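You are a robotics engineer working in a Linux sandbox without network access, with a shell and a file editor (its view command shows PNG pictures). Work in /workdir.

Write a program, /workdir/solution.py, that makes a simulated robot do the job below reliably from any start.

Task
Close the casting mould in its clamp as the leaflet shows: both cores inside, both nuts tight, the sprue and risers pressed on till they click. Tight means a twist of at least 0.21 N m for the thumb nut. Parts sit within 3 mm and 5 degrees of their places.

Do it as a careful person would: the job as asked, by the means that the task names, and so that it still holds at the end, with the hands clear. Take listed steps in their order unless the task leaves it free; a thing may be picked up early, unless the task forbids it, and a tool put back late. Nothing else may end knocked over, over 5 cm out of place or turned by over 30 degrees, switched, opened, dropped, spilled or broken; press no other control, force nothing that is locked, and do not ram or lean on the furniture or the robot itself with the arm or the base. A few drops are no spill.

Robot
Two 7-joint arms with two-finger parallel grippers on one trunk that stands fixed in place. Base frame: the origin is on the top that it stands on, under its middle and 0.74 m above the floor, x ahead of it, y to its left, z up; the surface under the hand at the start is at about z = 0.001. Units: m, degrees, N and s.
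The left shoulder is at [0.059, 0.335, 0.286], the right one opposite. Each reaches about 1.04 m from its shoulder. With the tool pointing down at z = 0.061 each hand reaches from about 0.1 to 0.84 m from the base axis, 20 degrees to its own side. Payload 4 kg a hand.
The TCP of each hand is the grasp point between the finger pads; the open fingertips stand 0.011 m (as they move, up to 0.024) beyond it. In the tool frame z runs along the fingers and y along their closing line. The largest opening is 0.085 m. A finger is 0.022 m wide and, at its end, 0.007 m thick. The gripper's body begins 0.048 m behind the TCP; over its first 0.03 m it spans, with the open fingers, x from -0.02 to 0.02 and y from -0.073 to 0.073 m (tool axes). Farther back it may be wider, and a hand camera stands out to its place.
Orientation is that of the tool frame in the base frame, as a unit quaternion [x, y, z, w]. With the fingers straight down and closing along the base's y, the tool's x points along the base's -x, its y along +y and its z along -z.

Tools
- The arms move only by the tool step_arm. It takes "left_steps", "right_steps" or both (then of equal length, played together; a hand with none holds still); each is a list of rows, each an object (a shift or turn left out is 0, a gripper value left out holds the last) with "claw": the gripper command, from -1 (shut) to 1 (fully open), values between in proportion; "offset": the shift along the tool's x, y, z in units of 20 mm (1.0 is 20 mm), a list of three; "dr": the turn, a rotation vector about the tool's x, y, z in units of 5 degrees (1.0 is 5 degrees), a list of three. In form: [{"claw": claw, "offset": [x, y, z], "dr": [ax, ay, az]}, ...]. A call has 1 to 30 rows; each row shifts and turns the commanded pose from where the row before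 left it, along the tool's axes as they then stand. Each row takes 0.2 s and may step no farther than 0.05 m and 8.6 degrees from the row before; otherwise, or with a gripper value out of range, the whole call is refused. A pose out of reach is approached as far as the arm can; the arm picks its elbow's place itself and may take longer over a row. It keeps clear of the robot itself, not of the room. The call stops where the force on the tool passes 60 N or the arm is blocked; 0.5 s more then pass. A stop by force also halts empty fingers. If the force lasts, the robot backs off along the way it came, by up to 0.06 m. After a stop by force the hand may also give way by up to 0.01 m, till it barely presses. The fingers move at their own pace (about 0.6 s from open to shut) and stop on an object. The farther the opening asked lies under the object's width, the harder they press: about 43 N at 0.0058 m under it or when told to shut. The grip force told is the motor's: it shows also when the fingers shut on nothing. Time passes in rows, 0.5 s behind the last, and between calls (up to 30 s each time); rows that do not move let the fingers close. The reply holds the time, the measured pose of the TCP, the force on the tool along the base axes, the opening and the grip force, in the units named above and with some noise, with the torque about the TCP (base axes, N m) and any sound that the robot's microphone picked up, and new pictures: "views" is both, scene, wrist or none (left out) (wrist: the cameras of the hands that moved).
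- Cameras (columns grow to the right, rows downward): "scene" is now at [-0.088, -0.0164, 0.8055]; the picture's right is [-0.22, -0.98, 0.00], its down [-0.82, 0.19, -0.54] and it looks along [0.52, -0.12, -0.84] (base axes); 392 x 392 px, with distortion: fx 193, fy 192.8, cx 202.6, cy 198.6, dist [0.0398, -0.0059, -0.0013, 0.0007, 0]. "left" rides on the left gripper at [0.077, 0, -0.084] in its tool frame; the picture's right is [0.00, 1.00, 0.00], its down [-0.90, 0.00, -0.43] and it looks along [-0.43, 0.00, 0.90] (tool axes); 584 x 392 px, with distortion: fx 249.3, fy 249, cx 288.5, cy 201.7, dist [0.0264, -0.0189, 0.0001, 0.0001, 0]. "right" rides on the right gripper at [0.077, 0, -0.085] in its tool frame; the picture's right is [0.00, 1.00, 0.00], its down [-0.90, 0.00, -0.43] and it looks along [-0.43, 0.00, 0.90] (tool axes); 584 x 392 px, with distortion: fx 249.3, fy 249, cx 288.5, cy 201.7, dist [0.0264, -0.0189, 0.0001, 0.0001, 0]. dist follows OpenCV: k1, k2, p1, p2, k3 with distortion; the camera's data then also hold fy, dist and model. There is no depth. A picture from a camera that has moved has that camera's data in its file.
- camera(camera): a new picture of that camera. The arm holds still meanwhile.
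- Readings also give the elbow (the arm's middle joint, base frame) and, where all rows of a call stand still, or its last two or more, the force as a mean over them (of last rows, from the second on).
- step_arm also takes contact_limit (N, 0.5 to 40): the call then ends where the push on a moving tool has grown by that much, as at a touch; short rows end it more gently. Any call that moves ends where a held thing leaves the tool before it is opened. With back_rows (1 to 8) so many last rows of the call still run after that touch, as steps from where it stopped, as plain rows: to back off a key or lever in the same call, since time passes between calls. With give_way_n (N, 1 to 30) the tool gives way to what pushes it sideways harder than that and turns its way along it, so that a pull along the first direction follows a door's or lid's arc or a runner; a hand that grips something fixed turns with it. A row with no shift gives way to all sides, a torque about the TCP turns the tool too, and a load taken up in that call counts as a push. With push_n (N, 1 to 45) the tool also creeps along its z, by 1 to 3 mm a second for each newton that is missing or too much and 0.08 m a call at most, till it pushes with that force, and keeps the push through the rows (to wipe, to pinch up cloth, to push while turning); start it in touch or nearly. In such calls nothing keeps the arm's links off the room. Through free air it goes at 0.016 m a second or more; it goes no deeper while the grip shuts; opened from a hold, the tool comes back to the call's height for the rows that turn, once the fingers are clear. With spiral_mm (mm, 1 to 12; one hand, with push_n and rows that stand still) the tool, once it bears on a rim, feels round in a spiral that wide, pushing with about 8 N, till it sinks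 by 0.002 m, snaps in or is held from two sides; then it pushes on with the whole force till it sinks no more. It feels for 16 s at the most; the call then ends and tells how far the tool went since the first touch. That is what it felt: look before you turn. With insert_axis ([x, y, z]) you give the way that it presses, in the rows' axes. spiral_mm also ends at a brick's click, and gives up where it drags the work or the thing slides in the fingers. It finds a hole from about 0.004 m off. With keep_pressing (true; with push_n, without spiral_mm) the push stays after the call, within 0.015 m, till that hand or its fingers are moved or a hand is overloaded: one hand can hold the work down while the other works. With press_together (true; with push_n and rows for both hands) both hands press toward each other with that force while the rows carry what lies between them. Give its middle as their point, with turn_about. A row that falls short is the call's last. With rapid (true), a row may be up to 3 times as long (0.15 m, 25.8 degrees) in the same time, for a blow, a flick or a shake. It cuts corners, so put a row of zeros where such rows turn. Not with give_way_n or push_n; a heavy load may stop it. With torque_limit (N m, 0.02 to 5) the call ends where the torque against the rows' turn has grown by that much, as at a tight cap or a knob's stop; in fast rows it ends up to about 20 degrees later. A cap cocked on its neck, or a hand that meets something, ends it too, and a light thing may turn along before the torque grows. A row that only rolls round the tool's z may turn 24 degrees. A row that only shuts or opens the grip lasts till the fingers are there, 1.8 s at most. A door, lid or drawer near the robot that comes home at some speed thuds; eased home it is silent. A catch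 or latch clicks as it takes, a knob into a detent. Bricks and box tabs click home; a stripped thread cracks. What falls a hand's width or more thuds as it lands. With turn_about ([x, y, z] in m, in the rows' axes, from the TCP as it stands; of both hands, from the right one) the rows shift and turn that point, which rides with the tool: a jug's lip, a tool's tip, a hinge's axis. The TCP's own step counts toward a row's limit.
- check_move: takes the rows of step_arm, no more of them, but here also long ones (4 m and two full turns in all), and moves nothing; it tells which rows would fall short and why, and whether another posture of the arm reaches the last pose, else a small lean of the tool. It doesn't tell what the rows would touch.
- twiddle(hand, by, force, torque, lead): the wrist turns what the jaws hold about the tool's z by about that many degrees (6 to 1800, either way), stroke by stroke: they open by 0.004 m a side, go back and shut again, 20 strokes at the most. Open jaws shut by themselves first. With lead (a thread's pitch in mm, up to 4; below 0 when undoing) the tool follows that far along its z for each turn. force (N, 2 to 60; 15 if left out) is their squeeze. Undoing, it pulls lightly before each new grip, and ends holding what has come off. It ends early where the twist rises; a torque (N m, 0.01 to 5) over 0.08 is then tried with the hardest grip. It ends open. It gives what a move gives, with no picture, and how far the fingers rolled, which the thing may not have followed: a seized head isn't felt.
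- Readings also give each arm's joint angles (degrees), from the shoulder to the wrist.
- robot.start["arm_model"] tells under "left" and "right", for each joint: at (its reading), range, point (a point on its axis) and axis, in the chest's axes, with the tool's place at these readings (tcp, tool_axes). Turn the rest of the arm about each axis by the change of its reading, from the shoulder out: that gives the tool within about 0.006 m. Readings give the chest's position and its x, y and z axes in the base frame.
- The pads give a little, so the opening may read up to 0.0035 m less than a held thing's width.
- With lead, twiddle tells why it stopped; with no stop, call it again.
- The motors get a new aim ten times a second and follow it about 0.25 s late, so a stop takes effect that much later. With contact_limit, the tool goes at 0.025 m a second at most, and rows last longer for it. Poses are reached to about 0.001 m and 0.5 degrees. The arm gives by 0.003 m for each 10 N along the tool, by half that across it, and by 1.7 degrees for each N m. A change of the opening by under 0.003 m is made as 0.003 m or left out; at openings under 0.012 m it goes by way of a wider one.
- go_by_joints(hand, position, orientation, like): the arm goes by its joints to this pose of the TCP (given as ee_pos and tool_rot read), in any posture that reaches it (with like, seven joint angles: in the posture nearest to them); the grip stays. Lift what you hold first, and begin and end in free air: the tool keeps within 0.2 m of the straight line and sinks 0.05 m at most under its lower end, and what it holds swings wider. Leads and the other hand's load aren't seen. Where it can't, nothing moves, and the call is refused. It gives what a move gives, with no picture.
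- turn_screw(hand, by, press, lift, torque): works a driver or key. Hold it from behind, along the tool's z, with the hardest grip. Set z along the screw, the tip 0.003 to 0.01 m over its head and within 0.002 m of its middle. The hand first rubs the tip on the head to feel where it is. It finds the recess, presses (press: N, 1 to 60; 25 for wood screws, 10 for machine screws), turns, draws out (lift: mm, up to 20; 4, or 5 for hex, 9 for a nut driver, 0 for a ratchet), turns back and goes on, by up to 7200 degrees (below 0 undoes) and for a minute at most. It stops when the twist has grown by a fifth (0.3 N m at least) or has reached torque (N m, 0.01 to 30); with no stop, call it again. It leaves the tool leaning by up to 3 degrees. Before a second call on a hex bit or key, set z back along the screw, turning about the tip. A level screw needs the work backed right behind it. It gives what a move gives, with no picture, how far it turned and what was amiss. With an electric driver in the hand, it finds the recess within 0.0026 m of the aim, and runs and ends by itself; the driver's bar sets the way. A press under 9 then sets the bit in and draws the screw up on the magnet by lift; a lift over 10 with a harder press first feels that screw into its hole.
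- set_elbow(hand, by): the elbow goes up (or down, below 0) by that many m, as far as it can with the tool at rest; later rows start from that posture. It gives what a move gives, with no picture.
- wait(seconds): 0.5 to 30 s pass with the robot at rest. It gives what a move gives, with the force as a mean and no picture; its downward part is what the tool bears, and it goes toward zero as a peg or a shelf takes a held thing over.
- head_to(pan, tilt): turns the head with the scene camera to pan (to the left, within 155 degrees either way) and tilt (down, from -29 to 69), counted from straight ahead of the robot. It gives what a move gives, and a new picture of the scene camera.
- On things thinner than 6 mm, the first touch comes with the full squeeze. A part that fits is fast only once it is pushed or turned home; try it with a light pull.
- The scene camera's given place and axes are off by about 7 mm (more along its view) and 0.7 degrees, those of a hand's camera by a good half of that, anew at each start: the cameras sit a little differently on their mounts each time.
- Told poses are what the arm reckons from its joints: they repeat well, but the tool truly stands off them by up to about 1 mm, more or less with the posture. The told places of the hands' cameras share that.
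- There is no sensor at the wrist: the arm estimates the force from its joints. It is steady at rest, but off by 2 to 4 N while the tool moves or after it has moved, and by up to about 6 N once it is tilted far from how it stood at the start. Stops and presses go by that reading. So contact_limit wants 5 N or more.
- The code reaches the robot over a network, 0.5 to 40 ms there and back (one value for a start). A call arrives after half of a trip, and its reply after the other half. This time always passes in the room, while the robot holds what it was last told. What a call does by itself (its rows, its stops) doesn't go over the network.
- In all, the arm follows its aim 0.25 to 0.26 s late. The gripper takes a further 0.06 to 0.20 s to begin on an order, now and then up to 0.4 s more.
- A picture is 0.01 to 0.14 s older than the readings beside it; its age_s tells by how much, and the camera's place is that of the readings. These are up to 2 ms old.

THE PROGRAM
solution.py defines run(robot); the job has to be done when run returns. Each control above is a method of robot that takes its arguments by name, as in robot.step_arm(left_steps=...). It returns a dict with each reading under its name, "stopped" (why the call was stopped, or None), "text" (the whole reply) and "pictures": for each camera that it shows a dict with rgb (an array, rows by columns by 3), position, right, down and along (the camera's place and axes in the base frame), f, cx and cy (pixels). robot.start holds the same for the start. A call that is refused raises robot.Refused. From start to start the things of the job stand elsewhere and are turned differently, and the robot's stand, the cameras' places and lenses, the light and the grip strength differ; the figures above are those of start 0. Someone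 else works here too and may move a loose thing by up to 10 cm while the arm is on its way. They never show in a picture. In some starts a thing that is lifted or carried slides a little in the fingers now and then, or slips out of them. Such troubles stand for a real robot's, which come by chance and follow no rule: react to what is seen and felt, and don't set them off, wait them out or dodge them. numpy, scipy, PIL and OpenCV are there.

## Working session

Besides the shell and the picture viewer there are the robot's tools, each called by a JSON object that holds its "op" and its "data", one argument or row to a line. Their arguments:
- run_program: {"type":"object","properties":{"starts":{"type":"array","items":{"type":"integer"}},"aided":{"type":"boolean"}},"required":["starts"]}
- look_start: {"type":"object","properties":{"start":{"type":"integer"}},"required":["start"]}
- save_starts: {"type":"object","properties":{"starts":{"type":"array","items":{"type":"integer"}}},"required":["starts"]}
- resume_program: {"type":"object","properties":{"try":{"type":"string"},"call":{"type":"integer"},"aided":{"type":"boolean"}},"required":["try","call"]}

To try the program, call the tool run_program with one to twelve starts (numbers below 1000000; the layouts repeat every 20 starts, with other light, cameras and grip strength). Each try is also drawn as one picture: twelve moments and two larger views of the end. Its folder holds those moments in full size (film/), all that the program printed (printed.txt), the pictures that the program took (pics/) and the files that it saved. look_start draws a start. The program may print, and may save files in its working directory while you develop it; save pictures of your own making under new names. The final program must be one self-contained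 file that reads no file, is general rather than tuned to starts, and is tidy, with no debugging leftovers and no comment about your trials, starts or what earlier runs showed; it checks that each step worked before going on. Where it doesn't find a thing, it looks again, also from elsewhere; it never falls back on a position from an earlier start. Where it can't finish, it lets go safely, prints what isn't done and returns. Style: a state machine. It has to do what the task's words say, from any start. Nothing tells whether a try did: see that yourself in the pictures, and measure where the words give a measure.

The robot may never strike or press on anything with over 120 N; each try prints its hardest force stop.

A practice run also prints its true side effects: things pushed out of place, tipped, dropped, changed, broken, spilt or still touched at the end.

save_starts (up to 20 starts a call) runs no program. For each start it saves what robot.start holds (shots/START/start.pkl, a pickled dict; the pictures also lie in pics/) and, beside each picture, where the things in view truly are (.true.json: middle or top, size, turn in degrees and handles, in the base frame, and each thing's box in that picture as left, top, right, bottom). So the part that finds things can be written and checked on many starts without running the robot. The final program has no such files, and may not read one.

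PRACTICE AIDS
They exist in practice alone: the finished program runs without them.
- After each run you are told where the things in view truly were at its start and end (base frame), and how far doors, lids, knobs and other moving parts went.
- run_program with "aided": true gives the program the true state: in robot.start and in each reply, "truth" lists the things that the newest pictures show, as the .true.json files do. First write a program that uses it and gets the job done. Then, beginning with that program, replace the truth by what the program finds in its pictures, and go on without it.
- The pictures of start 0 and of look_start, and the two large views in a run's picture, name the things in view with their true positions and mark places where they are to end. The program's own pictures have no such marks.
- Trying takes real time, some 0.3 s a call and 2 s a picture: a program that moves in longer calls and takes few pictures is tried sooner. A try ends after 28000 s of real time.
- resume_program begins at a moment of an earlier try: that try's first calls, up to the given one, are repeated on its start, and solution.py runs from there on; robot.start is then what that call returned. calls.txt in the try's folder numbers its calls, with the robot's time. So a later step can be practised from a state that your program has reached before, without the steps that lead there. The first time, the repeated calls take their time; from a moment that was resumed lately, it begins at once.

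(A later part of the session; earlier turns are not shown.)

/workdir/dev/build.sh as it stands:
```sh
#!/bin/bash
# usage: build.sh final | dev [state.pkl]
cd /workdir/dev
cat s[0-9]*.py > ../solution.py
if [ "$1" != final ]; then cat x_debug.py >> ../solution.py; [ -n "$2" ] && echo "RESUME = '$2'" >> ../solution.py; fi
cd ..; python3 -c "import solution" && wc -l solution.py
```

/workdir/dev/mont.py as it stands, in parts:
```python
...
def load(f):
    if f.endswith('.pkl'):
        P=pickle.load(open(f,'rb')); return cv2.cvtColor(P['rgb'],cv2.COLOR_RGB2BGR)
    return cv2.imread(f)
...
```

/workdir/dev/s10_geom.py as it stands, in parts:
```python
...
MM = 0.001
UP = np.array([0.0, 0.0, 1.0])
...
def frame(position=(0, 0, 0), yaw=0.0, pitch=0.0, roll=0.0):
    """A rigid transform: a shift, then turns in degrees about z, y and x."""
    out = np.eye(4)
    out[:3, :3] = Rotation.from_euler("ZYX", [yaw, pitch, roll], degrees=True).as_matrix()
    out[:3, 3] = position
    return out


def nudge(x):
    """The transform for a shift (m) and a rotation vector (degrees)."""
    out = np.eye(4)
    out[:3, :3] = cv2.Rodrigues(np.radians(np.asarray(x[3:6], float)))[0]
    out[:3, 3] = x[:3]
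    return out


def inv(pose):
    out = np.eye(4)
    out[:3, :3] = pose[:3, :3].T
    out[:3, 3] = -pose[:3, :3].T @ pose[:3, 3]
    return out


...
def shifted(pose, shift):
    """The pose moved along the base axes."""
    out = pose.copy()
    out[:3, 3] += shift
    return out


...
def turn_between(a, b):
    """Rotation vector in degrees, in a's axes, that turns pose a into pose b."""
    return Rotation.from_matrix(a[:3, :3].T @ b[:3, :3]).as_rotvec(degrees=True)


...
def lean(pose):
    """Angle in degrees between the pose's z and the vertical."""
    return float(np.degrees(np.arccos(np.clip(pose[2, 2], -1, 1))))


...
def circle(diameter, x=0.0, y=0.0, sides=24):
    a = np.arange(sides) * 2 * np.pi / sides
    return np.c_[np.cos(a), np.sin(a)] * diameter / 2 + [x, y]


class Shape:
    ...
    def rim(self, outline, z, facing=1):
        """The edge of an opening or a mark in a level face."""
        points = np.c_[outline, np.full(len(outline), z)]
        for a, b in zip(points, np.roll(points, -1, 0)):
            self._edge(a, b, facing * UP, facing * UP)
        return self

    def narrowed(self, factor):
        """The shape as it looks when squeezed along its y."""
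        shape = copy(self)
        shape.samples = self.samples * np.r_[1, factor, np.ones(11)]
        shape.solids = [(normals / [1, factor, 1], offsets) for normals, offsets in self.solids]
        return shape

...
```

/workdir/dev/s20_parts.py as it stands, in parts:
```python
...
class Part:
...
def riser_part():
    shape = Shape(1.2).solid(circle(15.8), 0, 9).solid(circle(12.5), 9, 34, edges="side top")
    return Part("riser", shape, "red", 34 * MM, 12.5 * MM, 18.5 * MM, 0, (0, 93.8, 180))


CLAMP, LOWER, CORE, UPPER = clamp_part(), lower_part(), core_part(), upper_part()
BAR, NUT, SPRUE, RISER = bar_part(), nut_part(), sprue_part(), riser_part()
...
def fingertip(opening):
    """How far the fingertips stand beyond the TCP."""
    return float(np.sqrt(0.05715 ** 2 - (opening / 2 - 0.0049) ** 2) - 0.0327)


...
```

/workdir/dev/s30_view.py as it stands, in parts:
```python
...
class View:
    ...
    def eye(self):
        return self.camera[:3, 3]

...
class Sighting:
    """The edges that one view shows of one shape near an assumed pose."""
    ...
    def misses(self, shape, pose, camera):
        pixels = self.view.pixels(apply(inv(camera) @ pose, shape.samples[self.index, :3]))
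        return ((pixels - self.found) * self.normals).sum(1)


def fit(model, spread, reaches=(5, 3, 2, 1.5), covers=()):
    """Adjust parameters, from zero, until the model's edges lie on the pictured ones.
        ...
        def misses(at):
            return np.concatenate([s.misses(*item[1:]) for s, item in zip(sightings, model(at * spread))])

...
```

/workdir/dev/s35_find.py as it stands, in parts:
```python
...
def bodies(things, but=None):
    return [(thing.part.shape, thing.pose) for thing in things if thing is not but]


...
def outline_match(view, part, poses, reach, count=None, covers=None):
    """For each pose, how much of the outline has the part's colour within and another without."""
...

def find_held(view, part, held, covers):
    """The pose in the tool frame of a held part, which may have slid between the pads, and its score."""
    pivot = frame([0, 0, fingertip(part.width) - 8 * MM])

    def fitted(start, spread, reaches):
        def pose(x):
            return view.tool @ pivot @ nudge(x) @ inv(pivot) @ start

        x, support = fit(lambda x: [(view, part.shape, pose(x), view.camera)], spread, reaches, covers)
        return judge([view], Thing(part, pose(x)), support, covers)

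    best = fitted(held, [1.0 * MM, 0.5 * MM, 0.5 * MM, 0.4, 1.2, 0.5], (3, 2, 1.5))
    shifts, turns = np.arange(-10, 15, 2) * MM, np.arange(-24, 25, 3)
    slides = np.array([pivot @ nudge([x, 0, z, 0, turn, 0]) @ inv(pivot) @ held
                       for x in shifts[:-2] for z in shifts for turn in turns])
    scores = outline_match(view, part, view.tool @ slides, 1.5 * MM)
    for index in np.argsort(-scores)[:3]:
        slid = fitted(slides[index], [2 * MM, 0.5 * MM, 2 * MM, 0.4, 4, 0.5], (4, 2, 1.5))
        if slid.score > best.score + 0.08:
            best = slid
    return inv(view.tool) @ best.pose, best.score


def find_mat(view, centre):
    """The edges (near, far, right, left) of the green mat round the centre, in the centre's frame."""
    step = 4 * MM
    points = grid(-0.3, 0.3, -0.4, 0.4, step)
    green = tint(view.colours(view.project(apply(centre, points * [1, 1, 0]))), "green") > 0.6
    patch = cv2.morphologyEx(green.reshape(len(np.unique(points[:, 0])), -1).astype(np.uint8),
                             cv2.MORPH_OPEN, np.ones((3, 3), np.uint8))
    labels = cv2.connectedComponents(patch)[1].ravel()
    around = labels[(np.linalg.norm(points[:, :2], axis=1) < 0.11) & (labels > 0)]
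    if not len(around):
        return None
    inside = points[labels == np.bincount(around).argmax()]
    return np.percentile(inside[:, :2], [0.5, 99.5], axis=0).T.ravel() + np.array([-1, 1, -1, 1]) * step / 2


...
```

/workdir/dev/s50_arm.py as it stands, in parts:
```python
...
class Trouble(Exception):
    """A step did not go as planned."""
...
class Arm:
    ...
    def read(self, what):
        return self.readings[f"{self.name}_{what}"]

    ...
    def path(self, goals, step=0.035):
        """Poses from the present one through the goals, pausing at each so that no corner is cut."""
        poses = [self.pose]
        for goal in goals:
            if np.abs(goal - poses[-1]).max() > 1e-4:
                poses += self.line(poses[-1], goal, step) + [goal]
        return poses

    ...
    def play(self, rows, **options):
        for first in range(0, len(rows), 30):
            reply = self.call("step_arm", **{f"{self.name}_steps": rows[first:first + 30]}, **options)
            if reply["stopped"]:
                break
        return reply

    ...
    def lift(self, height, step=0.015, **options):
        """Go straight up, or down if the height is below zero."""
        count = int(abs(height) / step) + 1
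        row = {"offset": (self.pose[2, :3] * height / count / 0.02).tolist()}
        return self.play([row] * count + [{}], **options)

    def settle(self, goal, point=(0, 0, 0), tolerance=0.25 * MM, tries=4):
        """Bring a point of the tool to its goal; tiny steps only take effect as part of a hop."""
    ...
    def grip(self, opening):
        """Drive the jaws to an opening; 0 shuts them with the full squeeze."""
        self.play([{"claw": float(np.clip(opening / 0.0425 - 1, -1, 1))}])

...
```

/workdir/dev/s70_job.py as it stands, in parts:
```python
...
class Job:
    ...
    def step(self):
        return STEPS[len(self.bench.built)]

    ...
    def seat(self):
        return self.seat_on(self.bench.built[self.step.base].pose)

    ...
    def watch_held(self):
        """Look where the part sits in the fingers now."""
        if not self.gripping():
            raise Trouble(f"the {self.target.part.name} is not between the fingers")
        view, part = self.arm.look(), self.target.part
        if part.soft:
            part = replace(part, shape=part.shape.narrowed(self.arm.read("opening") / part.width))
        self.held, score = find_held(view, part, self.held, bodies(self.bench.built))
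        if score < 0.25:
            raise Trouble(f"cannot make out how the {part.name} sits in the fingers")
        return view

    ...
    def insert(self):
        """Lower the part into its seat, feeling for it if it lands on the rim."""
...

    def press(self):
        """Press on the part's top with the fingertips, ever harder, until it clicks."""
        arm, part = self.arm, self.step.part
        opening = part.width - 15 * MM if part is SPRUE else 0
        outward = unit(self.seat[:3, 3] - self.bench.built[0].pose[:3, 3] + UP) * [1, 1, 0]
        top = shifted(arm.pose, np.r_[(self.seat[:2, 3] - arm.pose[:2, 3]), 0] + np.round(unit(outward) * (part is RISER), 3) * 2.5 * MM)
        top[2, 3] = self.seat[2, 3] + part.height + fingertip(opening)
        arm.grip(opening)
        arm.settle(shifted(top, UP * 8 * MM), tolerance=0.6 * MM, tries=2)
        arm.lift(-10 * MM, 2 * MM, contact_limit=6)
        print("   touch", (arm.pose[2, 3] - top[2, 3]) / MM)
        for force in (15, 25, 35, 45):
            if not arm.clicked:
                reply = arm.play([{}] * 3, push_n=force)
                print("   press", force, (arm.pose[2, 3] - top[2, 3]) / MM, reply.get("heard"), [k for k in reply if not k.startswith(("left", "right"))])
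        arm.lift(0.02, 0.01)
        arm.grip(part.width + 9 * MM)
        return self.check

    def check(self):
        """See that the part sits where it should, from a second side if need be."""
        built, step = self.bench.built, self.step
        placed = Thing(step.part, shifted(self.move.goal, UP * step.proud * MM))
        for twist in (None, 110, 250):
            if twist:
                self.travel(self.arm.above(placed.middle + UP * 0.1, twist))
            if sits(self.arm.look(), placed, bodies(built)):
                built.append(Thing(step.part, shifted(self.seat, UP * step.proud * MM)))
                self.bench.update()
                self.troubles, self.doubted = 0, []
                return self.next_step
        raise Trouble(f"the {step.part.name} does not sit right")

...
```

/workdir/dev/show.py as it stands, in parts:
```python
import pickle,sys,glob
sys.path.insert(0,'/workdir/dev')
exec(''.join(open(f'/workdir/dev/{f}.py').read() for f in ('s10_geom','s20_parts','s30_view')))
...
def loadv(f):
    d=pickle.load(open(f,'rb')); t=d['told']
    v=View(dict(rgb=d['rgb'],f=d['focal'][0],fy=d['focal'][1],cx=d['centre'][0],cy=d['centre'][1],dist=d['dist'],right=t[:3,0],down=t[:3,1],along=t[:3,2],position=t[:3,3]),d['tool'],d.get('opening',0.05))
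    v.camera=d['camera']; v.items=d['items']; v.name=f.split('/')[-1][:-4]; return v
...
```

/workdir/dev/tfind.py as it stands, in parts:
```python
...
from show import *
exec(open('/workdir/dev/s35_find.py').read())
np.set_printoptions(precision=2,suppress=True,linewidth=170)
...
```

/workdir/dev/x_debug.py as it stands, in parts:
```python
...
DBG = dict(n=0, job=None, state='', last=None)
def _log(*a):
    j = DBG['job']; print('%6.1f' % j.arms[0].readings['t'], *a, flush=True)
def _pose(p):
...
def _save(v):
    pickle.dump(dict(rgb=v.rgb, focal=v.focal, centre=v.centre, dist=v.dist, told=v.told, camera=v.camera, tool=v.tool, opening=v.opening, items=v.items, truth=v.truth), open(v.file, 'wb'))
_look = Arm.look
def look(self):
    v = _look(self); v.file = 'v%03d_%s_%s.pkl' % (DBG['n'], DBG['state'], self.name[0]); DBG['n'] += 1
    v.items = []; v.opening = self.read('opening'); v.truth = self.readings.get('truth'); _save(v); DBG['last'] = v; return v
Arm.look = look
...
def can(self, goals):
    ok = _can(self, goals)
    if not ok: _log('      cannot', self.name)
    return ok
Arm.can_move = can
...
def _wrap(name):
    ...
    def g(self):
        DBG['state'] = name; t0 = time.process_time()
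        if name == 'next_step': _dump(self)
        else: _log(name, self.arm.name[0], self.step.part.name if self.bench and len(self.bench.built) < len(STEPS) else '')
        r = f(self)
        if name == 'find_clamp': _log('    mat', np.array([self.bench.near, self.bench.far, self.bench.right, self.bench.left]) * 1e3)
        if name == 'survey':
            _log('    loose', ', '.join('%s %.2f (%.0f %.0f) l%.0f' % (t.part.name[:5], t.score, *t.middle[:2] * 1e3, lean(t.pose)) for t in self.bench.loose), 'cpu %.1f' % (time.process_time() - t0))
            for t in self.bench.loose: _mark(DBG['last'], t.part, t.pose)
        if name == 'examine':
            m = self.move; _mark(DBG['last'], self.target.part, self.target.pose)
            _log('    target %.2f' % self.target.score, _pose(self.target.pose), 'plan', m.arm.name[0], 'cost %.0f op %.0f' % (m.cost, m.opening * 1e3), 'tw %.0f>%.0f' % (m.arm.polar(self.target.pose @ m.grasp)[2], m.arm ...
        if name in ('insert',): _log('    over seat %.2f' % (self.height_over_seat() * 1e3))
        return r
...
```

View /workdir/a.png

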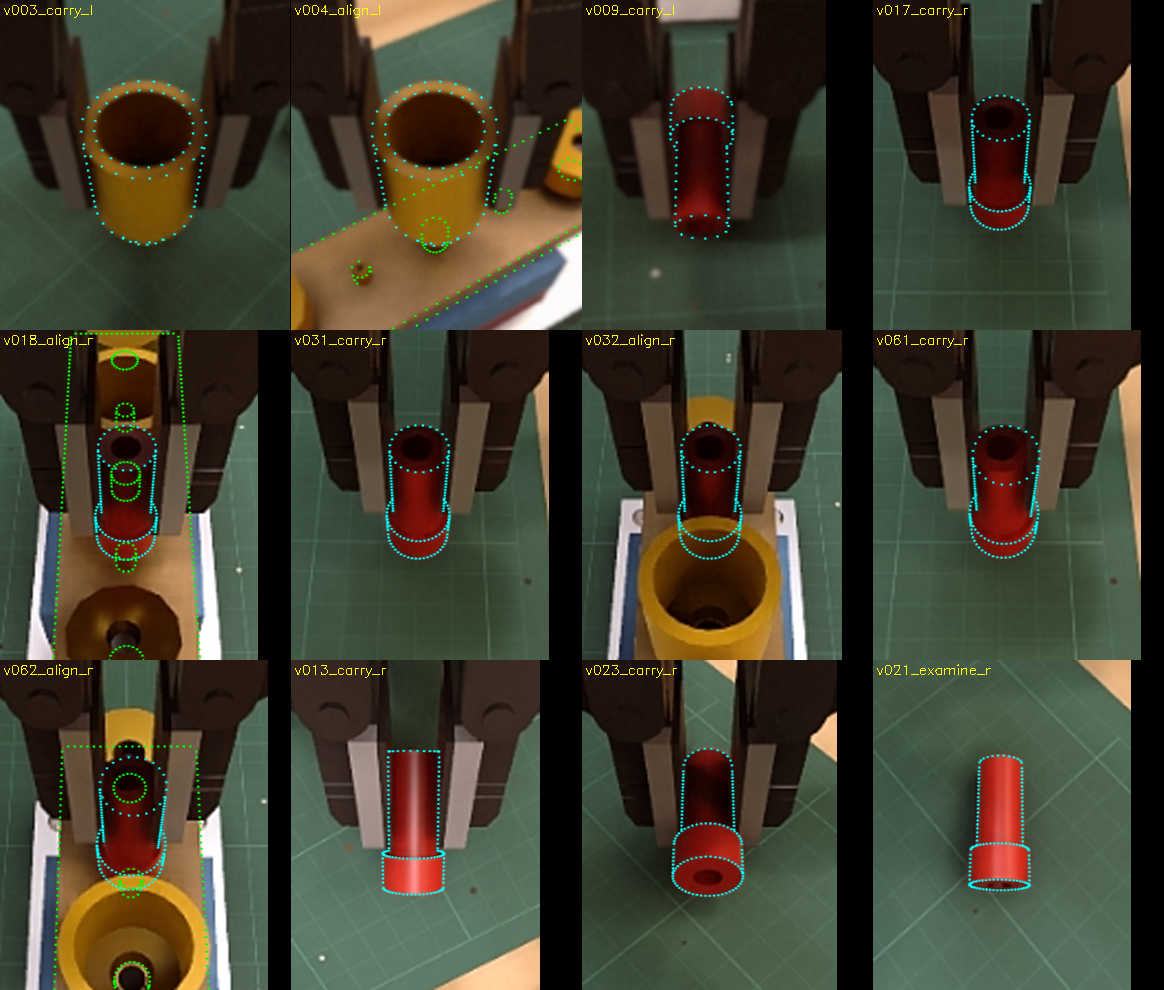

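```bash
cd /workdir/dev && python3 - <<'E'
def sub(f,a,b,n=1):
    s=open(f).read(); assert s.count(a)>=1,(f,a); open(f,'w').write(s.replace(a,b,n))
sub('s20_parts.py','''    return Part("riser", shape,''','''    shape.rim(circle(6.2, sides=12), 34).rim(circle(6.2, sides=12), 0, facing=-1)
    return Part("riser", shape,''')
s=open('s35_find.py').read()
a=s.index('def find_held('); b=s.index('def find_mat(')
s=s[:a]+'''def find_held(view, part, held, covers):
    """The pose in the tool frame of a held part, which may have slid between the pads, and its merit."""
    pivot = frame([0, 0, fingertip(part.width) - 8 * MM])

    def slid(start, x):
        return pivot @ nudge(x) @ inv(pivot) @ start

    def fitted(start, spread, reaches):
        x = fit(lambda x: [(view, part.shape, view.tool @ slid(start, x), view.camera)], spread, reaches, covers)[0]
        return slid(start, x)

    def merit(pose):
        """Only edges that run across the picture tell of a slide; a long slide needs more proof."""
        seen = Sighting(view, part.shape, view.tool @ pose, view.camera, covers, 2)
        met = np.minimum(2 * seen.weights, 1) * (np.abs(seen.misses(part.shape, view.tool @ pose, view.camera)) < 1.2)
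        across = seen.normals[:, 1] ** 2 + 0.1
        outline = outline_match(view, part, (view.tool @ pose)[None], 2 * MM, covers=covers)[0]
        slide = inv(pivot) @ pose @ inv(held) @ pivot
        toll = 8 * np.linalg.norm(slide[:3, 3]) + 0.004 * lean(slide)
        return 0.7 * met @ across / max(across.sum(), 5) + 0.3 * outline - toll

    best = fitted(held, [1.0 * MM, 0.5 * MM, 0.5 * MM, 0.4, 1.2, 0.5], (3, 2, 1.5))
    shifts, turns = np.arange(-10, 15, 2) * MM, np.arange(-24, 25, 3)
    slides = np.array([[x, 0, z, 0, turn, 0] for x in shifts[:-2] for z in shifts for turn in turns])
    starts = np.array([slid(held, x) for x in slides])
    scores = outline_match(view, part, view.tool @ starts, 1.5 * MM) - np.abs(slides) @ [5, 0, 3, 0, 0.002, 0]
    most = merit(best)
    for index in np.argsort(-scores)[:6]:
        pose = fitted(starts[index], [1 * MM, 0.5 * MM, 1.5 * MM, 0.4, 2, 0.5], (4, 2, 1.5))
        if merit(pose) - 0.06 > most:
            best, most = pose, merit(pose) - 0.06
    return best, most


'''+s[b:]
open('s35_find.py','w').write(s)
s=open('s70_job.py').read()
s=s.replace('''        self.held, score = find_held(view, part, self.held, bodies(self.bench.built))
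        if score < 0.25:
            raise Trouble(f"cannot make out how the {part.name} sits in the fingers")
''','''        self.held = find_held(view, part, self.held, bodies(self.bench.built))[0]
''')
a=s.index('    def press(self):'); b=s.index('    def check(self):')
s=s[:a]+'''    def press(self):
        """Press on the part's top with the fingertips, ever harder, until it clicks."""
        arm, part = self.arm, self.step.part
        opening = 14 * MM if part is SPRUE else 0
        aside = 0.1 * (self.seat - self.bench.built[self.step.base].pose)[:3, 3] * [1, 1, 0]
        top = arm.pose
        top[:3, 3] = self.seat[:3, 3] + aside + UP * (part.height + fingertip(opening))
        arm.grip(opening)
        arm.settle(shifted(top, UP * 8 * MM), tolerance=0.6 * MM, tries=2)
        arm.lift(-10 * MM, 2 * MM, contact_limit=6)
        if arm.pose[2, 3] < top[2, 3] + 4 * MM:
            for force in (15, 25, 35, 45):
                if not arm.clicked:
                    arm.play([{}] * 3, push_n=force)
            if not arm.clicked:
                arm.lift(-2.5 * MM, 0.5 * MM)
        arm.lift(0.02, 0.01)
        arm.grip(part.width + 9 * MM)
        if not arm.clicked:
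            raise Trouble(f"the {part.name} did not click")
        return self.check

'''+s[b:]
open('s70_job.py','w').write(s)
E
cat > theld.py <<'E'
import sys,glob,time
sys.path.insert(0,'/workdir/dev')
exec(''.join(open(f).read() for f in sorted(glob.glob('/workdir/dev/s[0-9]*.py'))))
import show
show.View=View
np.set_printoptions(precision=1,suppress=True,linewidth=200)
P={p.name:p for p in (CLAMP,LOWER,CORE,UPPER,BAR,NUT,SPRUE,RISER)}
tests=[(0,0,0),(0,3,0),(0,6,0),(0,10,0),(0,0,8),(0,0,-8),(2,4,-12),(-3,3,5)]
for f in sys.argv[1:]:
    v=show.loadv(f); name,pose=v.items[0]; part=P[name]; import pickle; d=pickle.load(open(f,'rb'))
    if part.soft: part=replace(part,shape=part.shape.narrowed(d['opening']/part.width))
    covers=[(P[n].shape,p) for n,p in d.get('built',[])]
    true=inv(v.tool)@pose; pivot=frame([0,0,fingertip(part.width)-8*MM]); out=[]
    for x,z,t in tests:
        prior=pivot@inv(nudge([x*MM,0,z*MM,0,t,0]))@inv(pivot)@true
        h,s=find_held(v,part,prior,covers)
        e=(h[:3,3]-true[:3,3])*1e3; out.append('%4.1f,%4.1f,%3.0f(%.2f)'%(e[0],e[2],turn_between(np.eye(4),h@inv(true))[1],s))
    print(f.split('/')[-1][:-4].ljust(16),name[:5],' '.join(out),flush=True)
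E
cd /workdir/runs/015_start0 && time python3 /workdir/dev/theld.py v003* v004* v009* v010* v013* v014* v017* v018* v023* v031* v032* v033* v037* v041* v057*
```

```text
v003_carry_l     sprue  0.0, 0.1,  0(0.89)  0.5,-0.6,  0(0.80)  0.4,-0.5,  0(0.78)  0.4,-0.5,  0(0.75)  0.3,-0.2,  0(0.79)  0.3,-0.1,  0(0.79)  0.5,-0.4,  0(0.75)  0.8,-0.8,  0(0.77)
v004_align_l     sprue -0.1, 0.1,  0(0.83)  0.3,-0.3,  0(0.76)  0.2, 0.0,  0(0.73)  0.1, 0.2,  0(0.70)  0.2,-0.2, -0(0.74)  0.2,-0.2,  0(0.75)  0.6,-0.3,  1(0.70)  0.7,-1.0, -0(0.72)
v009_carry_l     riser  0.0, 0.1,  0(0.68)  0.2,-0.1,  0(0.60)  1.8,-1.4,  2(0.47)  5.6,-4.5,  6(0.52) -0.5, 0.3, -1(0.59)  0.3, 1.1,  6(0.58)  2.3,-0.6, 10(0.48)  3.0,-2.3,  3(0.52)
v010_set_down_l  riser -0.1, 0.1,  0(0.69)  1.0,-1.1,  0(0.63)  0.9,-0.7,  2(0.60)  0.9,-0.7,  2(0.57) -0.2, 0.1, -0(0.60)  0.7,-0.1,  3(0.61)  0.7, 0.1,  3(0.57)  2.0,-1.6,  3(0.61)
v013_carry_r     riser -0.0, 0.1, -0(0.93)  0.0,-0.1, -0(0.84)  0.9,-1.2,  1(0.82)  0.1,-0.4, -1(0.79) -1.2, 1.0, -5(0.85)  2.1,-1.9,  8(0.87)  3.5,-3.5, 12(0.75) -1.0, 0.5, -6(0.78)
v014_set_down_r  riser -0.1, 0.1, -0(0.87)  1.4,-1.4,  5(0.82)  0.3,-0.0,  2(0.76)  0.2, 0.0,  2(0.75) -0.1, 0.2,  0(0.79)  2.0,-1.9,  8(0.91)  1.9,-1.5, 11(0.82) -0.7, 0.5, -4(0.70)
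v017_carry_r     riser  0.0,-0.0,  0(0.75)  1.2,-2.0, -1(0.68)  0.9,-1.5, -0(0.66)  0.9,-1.4, -0(0.63)  0.0, 0.3,  1(0.66)  0.0, 0.1,  0(0.67)  0.9,-1.5, -0(0.62)  1.7,-3.2, -2(0.67)
v018_align_r     riser -0.0,-0.0, -0(0.82)  0.2,-0.4, -0(0.74)  1.8,-3.8, -3(0.71)  1.8,-3.5, -2(0.68)  0.1,-0.2, -0(0.72)  0.0,-0.1, -0(0.73)  1.6,-3.0, -1(0.66)  1.7,-3.7, -3(0.74)
v023_carry_r     riser  0.1,-0.2,  0(0.97)  1.0,-1.5,  0(0.90)  1.2,-1.9,  1(0.87)  1.1,-1.8,  1(0.84)  0.2,-0.3, -0(0.88)  0.4,-0.8,  2(0.89)  1.2,-1.9,  1(0.83)  1.3,-2.1,  1(0.87)
v031_carry_r     riser  0.0,-0.0,  0(0.79)  0.1,-0.1,  0(0.71)  1.0,-2.0, -1(0.70)  1.0,-2.0, -1(0.67)  0.1,-0.2, -0(0.71) -0.0, 0.2,  0(0.70) -0.1, 0.4,  1(0.65)  1.5,-3.1, -1(0.68)
v032_align_r     riser -0.1, 0.0, -0(0.32) -0.9,-3.1, -0(0.27) -7.8,-7.7,-23(0.22) -0.6,-10.1,  0(0.26) -4.9,-0.0, -8(0.44) -9.3,-0.5,-16(0.29) -5.1,-0.1, -8(0.28) -9.2,-7.0,-29(0.23)
v033_carry_r     riser -0.0, 0.0, -0(0.84)  0.1,-0.3, -0(0.75)  1.6,-3.4, -2(0.73)  1.6,-3.6, -2(0.70) -0.0,-0.1, -0(0.75) -0.0,-0.0, -0(0.74)  0.8,-1.6, -0(0.69)  1.5,-3.1, -1(0.74)
v037_carry_r     riser -0.0, 0.0, -0(0.83)  0.1,-0.3, -0(0.75)  1.6,-3.5, -2(0.73)  2.1,-4.4, -2(0.66) -4.0,-0.0, -8(0.46) -0.1, 0.5,  1(0.74) -0.3, 0.9,  1(0.69)  1.6,-3.2, -1(0.74)
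v041_carry_r     riser -0.0, 0.0, -0(0.78)  0.0, 0.0,  0(0.70) -0.0, 0.1,  0(0.67)  1.7,-3.6, -2(0.64) -0.1, 0.2,  0(0.69) -0.1, 0.3,  0(0.69) -0.2, 0.5,  1(0.64)  1.6,-3.3, -2(0.69)
v057_carry_r     riser -0.0, 0.0, -0(0.85)  0.1,-0.3, -0(0.76)  2.2,-4.5, -2(0.69)  3.8,-7.7, -3(0.63) -4.0, 0.0, -8(0.49) -0.0,-0.1, -0(0.75)  0.8,-1.6, -0(0.70)  1.0,-2.9, -3(0.73)
real	0m25.262s
user	0m36.635s
sys	0m1.369s
```

```bash
cd /workdir/dev && python3 - <<'E'
s=open('x_debug.py').read()
s=s.replace("items=v.items, truth=v.truth)","items=v.items, truth=v.truth, built=v.built)")
s=s.replace("v.items = []; v.opening","v.items = []; v.built = [(t.part.name, t.pose) for t in DBG['job'].bench.built] if DBG['job'].bench else []; v.opening")
s=s.replace("    if not ok: _log('      cannot', self.name)\n","    if not ok: DBG['cannot'] = DBG.get('cannot', 0) + 1\n")
s=s.replace("'cpu %.1f' % (time.process_time() - t0), DBG['last'].file[:4])","'cpu %.1f' % (time.process_time() - t0), 'cannot', DBG.pop('cannot', 0), DBG['last'].file[:4])")
# keep the tail short: full log goes to a file
s=s.replace("def _log(*a):\n    j = DBG['job']; print('%6.1f' % j.arms[0].readings['t'], *a, flush=True)","import builtins\n_LOG = None\ndef _log(*a):\n    global _LOG\n    _LOG = _LOG or open('log.txt', 'w')\n    builtins.print('%6.1f' % DBG['job'].arms[0].readings['t'], *a, file=_LOG, flush=True)\ndef print(*a):\n    _log('!!', *a); builtins.print('%.0f' % DBG['job'].arms[0].readings['t'], *a)")
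open('x_debug.py','w').write(s)
E
./build.sh dev
```

```text
1568 solution.py
```

{"op": "run_program", "data": {
  "starts": [0,1,2,3]
}}

```text
start 0: the program ran to its end; ended at 338 s after 218 calls; force stops 0; side effects: none; picture: runs/016_start0/film.png
truly, at the start (base frame, m): lower mould half middle [0.232, 0.109, 0.014], turned -102.0 degrees; window core middle [0.329, 0.09, 0.014], turned -66.0 degrees; window core middle [0.284, -0.008, 0.014], turned -108.0 degrees; upper mould half middle [0.375, 0.165, 0.016], turned 159.0 degrees; clamp bar middle [0.216, -0.109, 0.011], turned 13.0 degrees; thumb nut middle [0.235, -0.205, 0.01], turned 119.0 degrees; vent riser middle [0.224, 0.021, 0.009], turned -132.0 degrees; thumb nut middle [0.433, -0.127, 0.01], turned -89.0 degrees; vent riser middle [0.419, -0.052, 0.009], turned 176.0 degrees; pouring sprue middle [0.383, -0.233, 0.017], turned -103.0 degrees; mould leaflet middle [0.592, -0.005, 0.133], turned -90.0 degrees; model coal wagon middle [0.368, 0.325, 0.016], turned -94.0 degrees; model railway signal middle [0.443, 0.349, 0.028], turned -90.0 degrees; loft floor middle [0.393, -0.346, 0.019], turned -87.0 degrees; sluice gate middle [0.298, -0.326, 0.022], turned -94.0 degrees; short stone wall middle [0.228, -0.301, 0.026], turned 0.0 degrees
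truly, at the end (base frame, m): lower mould half middle [0.338, -0.005, 0.024], turned -90.0 degrees; window core middle [0.338, 0.008, 0.036], turned -91.0 degrees; window core middle [0.284, -0.008, 0.014], turned -108.0 degrees; upper mould half middle [0.375, 0.165, 0.016], turned 159.0 degrees; clamp bar middle [0.216, -0.109, 0.011], turned 13.0 degrees; thumb nut middle [0.235, -0.205, 0.01], turned 119.0 degrees; vent riser middle [0.224, 0.021, 0.009], turned -132.0 degrees; thumb nut middle [0.433, -0.127, 0.01], turned -89.0 degrees; vent riser middle [0.419, -0.052, 0.009], turned 176.0 degrees; pouring sprue middle [0.383, -0.233, 0.017], turned -103.0 degrees; model poplar tree middle [0.333, -0.461, 0.039], turned -85.0 degrees; stone window wall middle [0.248, -0.441, 0.026], turned -92.0 degrees; scenic mill base middle [0.323, -0.631, 0.027], turned -90.0 degrees; scenic river base middle [0.343, 0.635, 0.01], turned -90.0 degrees; millstone middle [0.203, -0.561, 0.008], turned -90.0 degrees; model steam engine middle [0.368, 0.425, 0.022], turned -85.0 degrees
151 approach: the core is no longer where it was
179 approach: the core is no longer where it was
198 approach: the core is no longer where it was
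217 approach: the core is no longer where it was
235 approach: the core is no longer where it was
254 approach: the core is no longer where it was
273 approach: the core is no longer where it was
292 approach: the core is no longer where it was
310 approach: the core is no longer where it was
329 approach: the core is no longer where it was
338 Not done: core not fitted; upper mould half not fitted; clamp bar not fitted; thumb nut not fitted; thumb nut not fitted; sprue not fitted; riser not fitted; riser not fitted; nuts not tight

start 1: the program ran to its end; ended at 219 s after 119 calls; force stops 0; side effects: none; picture: runs/016_start1/film.png
truly, at the start (base frame, m): lower mould half middle [0.184, 0.303, 0.014], turned 150.0 degrees; window core middle [0.211, -0.089, 0.014], turned -98.0 degrees; upper mould half middle [0.35, 0.23, 0.016], turned -102.0 degrees; clamp bar middle [0.111, -0.091, 0.011], turned 91.0 degrees; thumb nut middle [0.176, 0.168, 0.01], turned -152.0 degrees; vent riser middle [0.373, 0.095, 0.009], turned 42.0 degrees; thumb nut middle [0.161, 0.038, 0.01], turned -46.0 degrees; vent riser middle [0.373, -0.043, 0.009], turned 37.0 degrees; pouring sprue middle [0.308, -0.085, 0.017], turned 162.0 degrees; mould leaflet middle [0.548, 0.108, 0.133], turned -89.0 degrees; loft floor middle [0.343, -0.246, 0.019], turned -87.0 degrees; sluice gate middle [0.248, -0.226, 0.022], turned -94.0 degrees; model coal wagon middle [0.318, 0.425, 0.016], turned -94.0 degrees; model railway signal middle [0.393, 0.449, 0.028], turned -90.0 degrees; short stone wall middle [0.178, -0.201, 0.026], turned 0.0 degrees; short stone wall middle [0.178, -0.251, 0.026], turned 0.0 degrees
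truly, at the end (base frame, m): lower mould half middle [0.184, 0.303, 0.014], turned 150.0 degrees; window core middle [0.211, -0.089, 0.014], turned -98.0 degrees; upper mould half middle [0.35, 0.23, 0.016], turned -102.0 degrees; clamp bar middle [0.111, -0.091, 0.011], turned 91.0 degrees; thumb nut middle [0.176, 0.168, 0.01], turned -152.0 degrees; vent riser middle [0.373, 0.095, 0.009], turned 42.0 degrees; thumb nut middle [0.161, 0.038, 0.01], turned -46.0 degrees; vent riser middle [0.373, -0.043, 0.009], turned 37.0 degrees; pouring sprue middle [0.308, -0.085, 0.017], turned 162.0 degrees; model steam engine middle [0.318, 0.525, 0.022], turned -85.0 degrees; model lamp post middle [0.393, 0.535, 0.027], turned -90.0 degrees; scenic mill base middle [0.273, -0.531, 0.027], turned -90.0 degrees; watermill leaflet middle [0.542, -0.531, 0.133], turned -90.0 degrees; long brick parapet middle [0.25, 0.47, 0.011], turned -90.0 degrees; model coal wagon middle [0.318, 0.425, 0.016], turned -94.0 degrees; model railway signal middle [0.393, 0.449, 0.028], turned -90.0 degrees
78 examine: the right arm fell short of its goal (None)
92 examine: the right arm fell short of its goal (None)
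108 examine: the right arm fell short of its goal (None)
122 examine: the right arm fell short of its goal (None)
137 examine: the right arm fell short of its goal (None)
152 examine: the right arm fell short of its goal (None)
166 examine: the right arm fell short of its goal (None)
180 examine: the right arm fell short of its goal (None)
195 examine: the right arm fell short of its goal (None)
209 examine: the right arm fell short of its goal (None)
219 Not done: lower mould half not fitted; core not fitted; core not fitted; upper mould half not fitted; clamp bar not fitted; thumb nut not fitted; thumb nut not fitted; sprue not fitted; riser not fitted; riser not fitted; nuts not tight

start 2: the program ran to its end; ended at 1129 s after 741 calls; force stops 0; side effects: none; picture: runs/016_start2/film.png
truly, at the start (base frame, m): lower mould half middle [0.177, 0.153, 0.014], turned 145.0 degrees; window core middle [0.389, 0.003, 0.014], turned 31.0 degrees; window core middle [0.262, 0.137, 0.014], turned -111.0 degrees; upper mould half middle [0.374, 0.16, 0.016], turned -79.0 degrees; clamp bar middle [0.22, -0.177, 0.011], turned 159.0 degrees; thumb nut middle [0.366, -0.173, 0.01], turned -128.0 degrees; vent riser middle [0.278, -0.084, 0.009], turned -77.0 degrees; thumb nut middle [0.455, -0.157, 0.01], turned -153.0 degrees; vent riser middle [0.44, -0.065, 0.009], turned 2.0 degrees; pouring sprue middle [0.225, -0.031, 0.017], turned -21.0 degrees; mould leaflet middle [0.596, -0.009, 0.133], turned -91.0 degrees; model coal wagon middle [0.368, 0.325, 0.016], turned -94.0 degrees; loft floor middle [0.393, -0.346, 0.019], turned -87.0 degrees; model railway signal middle [0.443, 0.349, 0.028], turned -90.0 degrees; sluice gate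 middle [0.298, -0.326, 0.022], turned -94.0 degrees; short stone wall middle [0.228, -0.301, 0.026], turned 0.0 degrees
truly, at the end (base frame, m): lower mould half middle [0.338, -0.005, 0.024], turned 90.0 degrees; upper mould half middle [0.338, -0.006, 0.046], turned -89.0 degrees; clamp bar middle [0.338, -0.005, 0.069], turned 90.0 degrees; thumb nut middle [0.338, -0.063, 0.078], turned 145.0 degrees; vent riser middle [0.278, -0.084, 0.009], turned -77.0 degrees; thumb nut middle [0.338, 0.053, 0.078], turned -179.0 degrees; vent riser middle [0.338, 0.022, 0.087], turned -112.0 degrees; pouring sprue middle [0.338, -0.005, 0.09], turned -52.0 degrees; model poplar tree middle [0.333, -0.461, 0.039], turned -85.0 degrees; stone window wall middle [0.248, -0.441, 0.026], turned -92.0 degrees; scenic mill base middle [0.323, -0.631, 0.027], turned -90.0 degrees; scenic river base middle [0.343, 0.635, 0.01], turned -90.0 degrees; model steam engine middle [0.368, 0.425, 0.022], turned -85.0 degrees; millstone middle [0.203, -0.561, 0.008], turned -90.0 degrees; stone door wall middle [0.198, -0.441, 0.026], turned -88.0 degrees; viaduct deck middle [0.213, 0.635, 0.013], turned -90.0 degrees
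880 examine: no way to take the riser
896 examine: no riser where the survey saw one
912 examine: no way to take the riser
926 examine: no riser where the survey saw one
947 examine: no way to take the riser
976 examine: no riser where the survey saw one
1009 examine: no way to take the riser
1043 examine: no riser where the survey saw one
1074 examine: no way to take the riser
1121 examine: no riser where the survey saw one
1129 Not done: riser not fitted

start 3: the program ran to its end; ended at 1063 s after 677 calls; force stops 0; side effects: none; picture: runs/016_start3/film.png
truly, at the start (base frame, m): lower mould half middle [0.233, 0.102, 0.014], turned 128.0 degrees; window core middle [0.235, 0.246, 0.012], turned -36.0 degrees; window core middle [0.422, -0.043, 0.014], turned -68.0 degrees; upper mould half middle [0.399, 0.151, 0.016], turned 28.0 degrees; clamp bar middle [0.246, -0.13, 0.011], turned -101.0 degrees; thumb nut middle [0.165, -0.22, 0.01], turned 99.0 degrees; vent riser middle [0.325, -0.141, 0.009], turned -24.0 degrees; thumb nut middle [0.263, 0.02, 0.01], turned -71.0 degrees; vent riser middle [0.306, 0.088, 0.009], turned 173.0 degrees; pouring sprue middle [0.381, -0.149, 0.017], turned -98.0 degrees; mould leaflet middle [0.592, -0.005, 0.133], turned -90.0 degrees; loft floor middle [0.393, -0.346, 0.019], turned -87.0 degrees; sluice gate middle [0.298, -0.326, 0.022], turned -94.0 degrees; model coal wagon middle [0.368, 0.325, 0.016], turned -94.0 degrees; model railway signal middle [0.443, 0.349, 0.028], turned -90.0 degrees; short stone wall middle [0.228, -0.301, 0.026], turned 0.0 degrees
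truly, at the end (base frame, m): lower mould half middle [0.338, -0.005, 0.024], turned 90.0 degrees; upper mould half middle [0.337, -0.006, 0.046], turned 90.0 degrees; clamp bar middle [0.337, -0.005, 0.069], turned -90.0 degrees; thumb nut middle [0.338, -0.063, 0.078], turned 38.0 degrees; vent riser middle [0.325, -0.141, 0.009], turned -24.0 degrees; thumb nut middle [0.338, 0.053, 0.078], turned -153.0 degrees; vent riser middle [0.306, 0.088, 0.009], turned 173.0 degrees; pouring sprue middle [0.337, -0.005, 0.09], turned -42.0 degrees; model poplar tree middle [0.333, -0.461, 0.039], turned -85.0 degrees; stone window wall middle [0.248, -0.441, 0.026], turned -92.0 degrees; scenic mill base middle [0.323, -0.631, 0.027], turned -90.0 degrees; scenic river base middle [0.343, 0.635, 0.01], turned -90.0 degrees; model steam engine middle [0.368, 0.425, 0.022], turned -85.0 degrees; millstone middle [0.203, -0.561, 0.008], turned -90.0 degrees; stone door wall middle [0.198, -0.441, 0.026], turned -88.0 degrees; viaduct deck middle [0.213, 0.635, 0.013], turned -90.0 degrees
166 insert: the core did not go into its seat
786 examine: no way to take the riser
798 examine: no way to take the riser
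820 examine: no way to take the riser
837 examine: no way to take the riser
867 examine: no way to take the riser
903 examine: no way to take the riser
937 examine: no way to take the riser
972 examine: no way to take the riser
1018 examine: no way to take the riser
1054 examine: no way to take the riser
1063 Not done: riser not fitted; riser not fitted
```

```bash
cd /workdir; cut -c1-200 runs/016_start0/log.txt | head -62; echo; cut -c1-200 runs/016_start1/log.txt | head -22
```

```text
   0.0 prepare l 
  17.6 find_clamp l 
  37.0     mount [-0.43  1.    6.59] [-0.23 -0.06  0.13] [338.4 -4.2 2.0] y-269.9 l0.0 0.89
  58.0     mount [ 1.41 -1.41  1.9 ] [ 0.04 -0.18 -0.08] [338.1 -5.0 2.0] y89.8 l0.0 0.91
  58.0     mat [-166.  154. -238.  238.]
  58.0 survey r lower mould half
  64.9     loose riser 0.99 (418 -53) l94, lower 0.92 (233 109) l0, thumb 0.91 (433 -128) l0, upper 0.88 (375 165) l0, sprue 0.87 (382 -233) l90, core 0.86 (329 89) l90, core 0.83 (284 -8) l0, thumb 0
  64.9 examine r lower mould half
  74.8     target 1.00 [233.1 108.5 2.4] y77.2 l0.0 plan r cost 4 op 64 tw 189>220 tilt 0 seat cpu 0.7 cannot 0 v011
  74.8 approach r lower mould half
  78.1     fit lower 0.98 [232.9 108.7 2.4] y77.3 l0.0 moved [-0.28  0.2   0.02] v012
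  78.1     fit lower 1.00 [233.0 108.5 2.3] y77.3 l0.0 moved [ 0.1  -0.14 -0.13] v012
  78.1 grasp r lower mould half
  79.9       {'contact_limit': 9} [232.8 108.7 32.3] y-102.9 l179.9 F [-1.2, 0.5, 0.5] T [-0.18, -0.15, -0.03] op 0.064 0.0 
  81.5 carry r lower mould half
  82.6     held 0.91 [-0.33  0.5  30.92] change [-0.45  0.5   0.23] [0.15 0.29 0.03] v013
  86.5 align r lower mould half
  86.5     held 0.94 [-0.48  0.26 31.01] change [-0.15 -0.23  0.09] [-0.01 -0.35  0.04] v014
  86.5     fit clamp 0.60 [338.1 -5.5 1.9] y89.7 l0.0 moved [ 0.05 -0.44 -0.05] v014
  92.1 insert r lower mould half
  94.0       {'contact_limit': 6} [338.1 -5.0 43.2] y-90.1 l179.6 F [0.8, 0.5, 0.7] T [-0.33, 0.17, 0.02] op 0.048 42.0 stopped in row 6 (right hand): the force on the tool changed by as much as was a
  94.0     over seat 0.19
  94.0 release r lower mould half
  96.2 check r lower mould half
  96.2     fit lower 0.99 [338.5 -5.0 11.9] y89.8 l0.3 moved [ 0.44 -0.04 -0.11] v015
  96.2 survey r core
 101.5     loose riser 0.98 (419 -53) l94, thumb 0.91 (433 -128) l0, thumb 0.89 (235 -205) l0, core 0.87 (329 88) l90, upper 0.87 (375 164) l0, sprue 0.85 (382 -233) l90, core 0.79 (284 -8) l0, clamp 
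 101.5 examine r core
 110.9     target 0.98 [329.5 89.8 2.0] y27.8 l0.1 plan r cost 56 op 27 tw 240>219 tilt 0 seat cpu 0.7 cannot 0 v017
 110.9 approach r core
 115.9     fit core 0.97 [329.6 90.7 1.9] y25.3 l0.1 moved [ 0.14  0.9  -0.04] v018
 115.9     fit core 0.87 [329.8 90.3 1.5] y25.7 l0.1 moved [ 0.17 -0.39 -0.38] v018
 118.6 grasp r core
 120.2       {'contact_limit': 9} [329.5 89.9 42.9] y-64.5 l179.9 F [-0.2, -0.8, -0.1] T [-0.04, 0.06, -0.04] op 0.0267 0.1 
 121.3 carry r core
 122.4     held 0.89 [-0.39  0.01 41.47] change [-0.57  0.01  0.02] [ 0.01 -0.95 -0.03] v019
 125.5 align r core
 125.5     held 0.89 [-0.27  0.07 41.56] change [0.11 0.07 0.09] [ 0.01 -0.13 -0.04] v020
 125.5     fit lower 0.89 [338.5 -4.8 12.0] y89.7 l0.0 moved [0.49 0.19 0.  ] v020
 128.3 insert r core
 130.8       {'contact_limit': 6} [338.8 6.5 65.1] y-90.7 l178.8 F [-1.3, 0.8, 0.9] T [-0.36, 0.03, 0.0] op 0.0132 43.3 stopped in row 7 (right hand): the force on the tool changed by as much as was a
 130.8     over seat -0.45
 130.8 release r core
 132.8 check r core
 132.8     fit core 0.95 [338.5 7.7 24.0] y-0.8 l0.4 moved [ 0.36  0.75 -0.05] v021
 132.8 survey r core
 138.1     loose riser 0.99 (418 -53) l94, thumb 0.91 (433 -128) l0, thumb 0.90 (235 -205) l0, upper 0.86 (375 165) l0, sprue 0.86 (382 -233) l90, core 0.83 (284 -8) l0, clamp 0.72 (216 -108) l0, rise
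 138.1 examine r core
 148.1     target 0.68 [282.9 -8.0 2.1] y70.3 l0.0 plan r cost 52 op 27 tw 104>221 tilt 0 seat cpu 0.6 cannot 0 v023
 148.1 approach r core
 151.0     fit core 0.21 [284.4 -8.6 2.1] y71.9 l0.0 moved [ 1.5  -0.61 -0.01] v024
 151.0 !! approach: the core is no longer where it was
 151.0 recover r core
 153.3 survey r core
 157.5     loose riser 0.98 (418 -53) l94, thumb 0.92 (433 -128) l0, upper 0.87 (375 164) l0, sprue 0.86 (382 -233) l90, core 0.80 (285 -10) l90, thumb 0.79 (234 -205) l0, clamp 0.71 (216 -108) l0, ri
 157.5 examine r core
 175.5     target 0.78 [284.7 -7.8 1.8] y75.5 l0.0 plan l cost 73 op 27 tw 222>141 tilt 0 seat cpu 0.6 cannot 0 v026
 175.5 approach l core
 179.2     fit core 0.12 [285.0 -8.2 1.8] y75.9 l0.0 moved [ 0.33 -0.4  -0.04] v027
 179.2 !! approach: the core is no longer where it was
 179.2 recover l core
 181.5 survey l core

   0.0 prepare l 
  17.0 find_clamp l 
  37.2     mount [-0.25 -2.7   4.56] [-0.09 -0.12  0.4 ] [287.4 93.4 2.0] y89.4 l0.0 0.91
  60.7     mount [-0.79 -0.84 -1.17] [-0.32 -0.04  0.01] [288.0 94.9 2.0] y89.9 l0.0 0.89
  60.7     mat [-166.  154. -242.  238.]
  60.7 survey r lower mould half
  68.1     loose riser 0.96 (373 -43) l94, upper 0.96 (350 230) l0, thumb 0.94 (162 39) l0, sprue 0.87 (308 -85) l90, riser 0.85 (373 95) l94, core 0.83 (212 -89) l0, lower 0.78 (184 304) l0, thumb 0.
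  68.1 examine r lower mould half
  77.5 !! examine: the right arm fell short of its goal (None)
  77.5 recover r lower mould half
  79.2 survey r lower mould half
  83.2     loose riser 0.97 (373 -43) l94, upper 0.94 (350 229) l0, thumb 0.93 (162 38) l0, core 0.91 (211 -89) l0, sprue 0.87 (308 -85) l90, riser 0.85 (373 95) l94, thumb 0.79 (177 168) l0, lower 0.
  83.2 examine r lower mould half
  92.5 !! examine: the right arm fell short of its goal (None)
  92.5 recover r lower mould half
  94.2 survey r lower mould half
  98.1     loose upper 0.97 (350 230) l0, riser 0.95 (372 -43) l94, thumb 0.91 (162 39) l0, sprue 0.86 (308 -85) l90, riser 0.85 (373 95) l94, core 0.82 (211 -89) l0, lower 0.80 (184 304) l0, thumb 0.
  98.1 examine r lower mould half
 107.7 !! examine: the right arm fell short of its goal (None)
 107.7 recover r lower mould half
 109.4 survey r lower mould half
 113.4     loose riser 0.98 (372 -43) l94, upper 0.95 (350 230) l0, thumb 0.94 (161 38) l0, sprue 0.87 (308 -85) l90, riser 0.85 (373 95) l94, lower 0.78 (184 304) l0, thumb 0.74 (176 169) l0, core 0.
```

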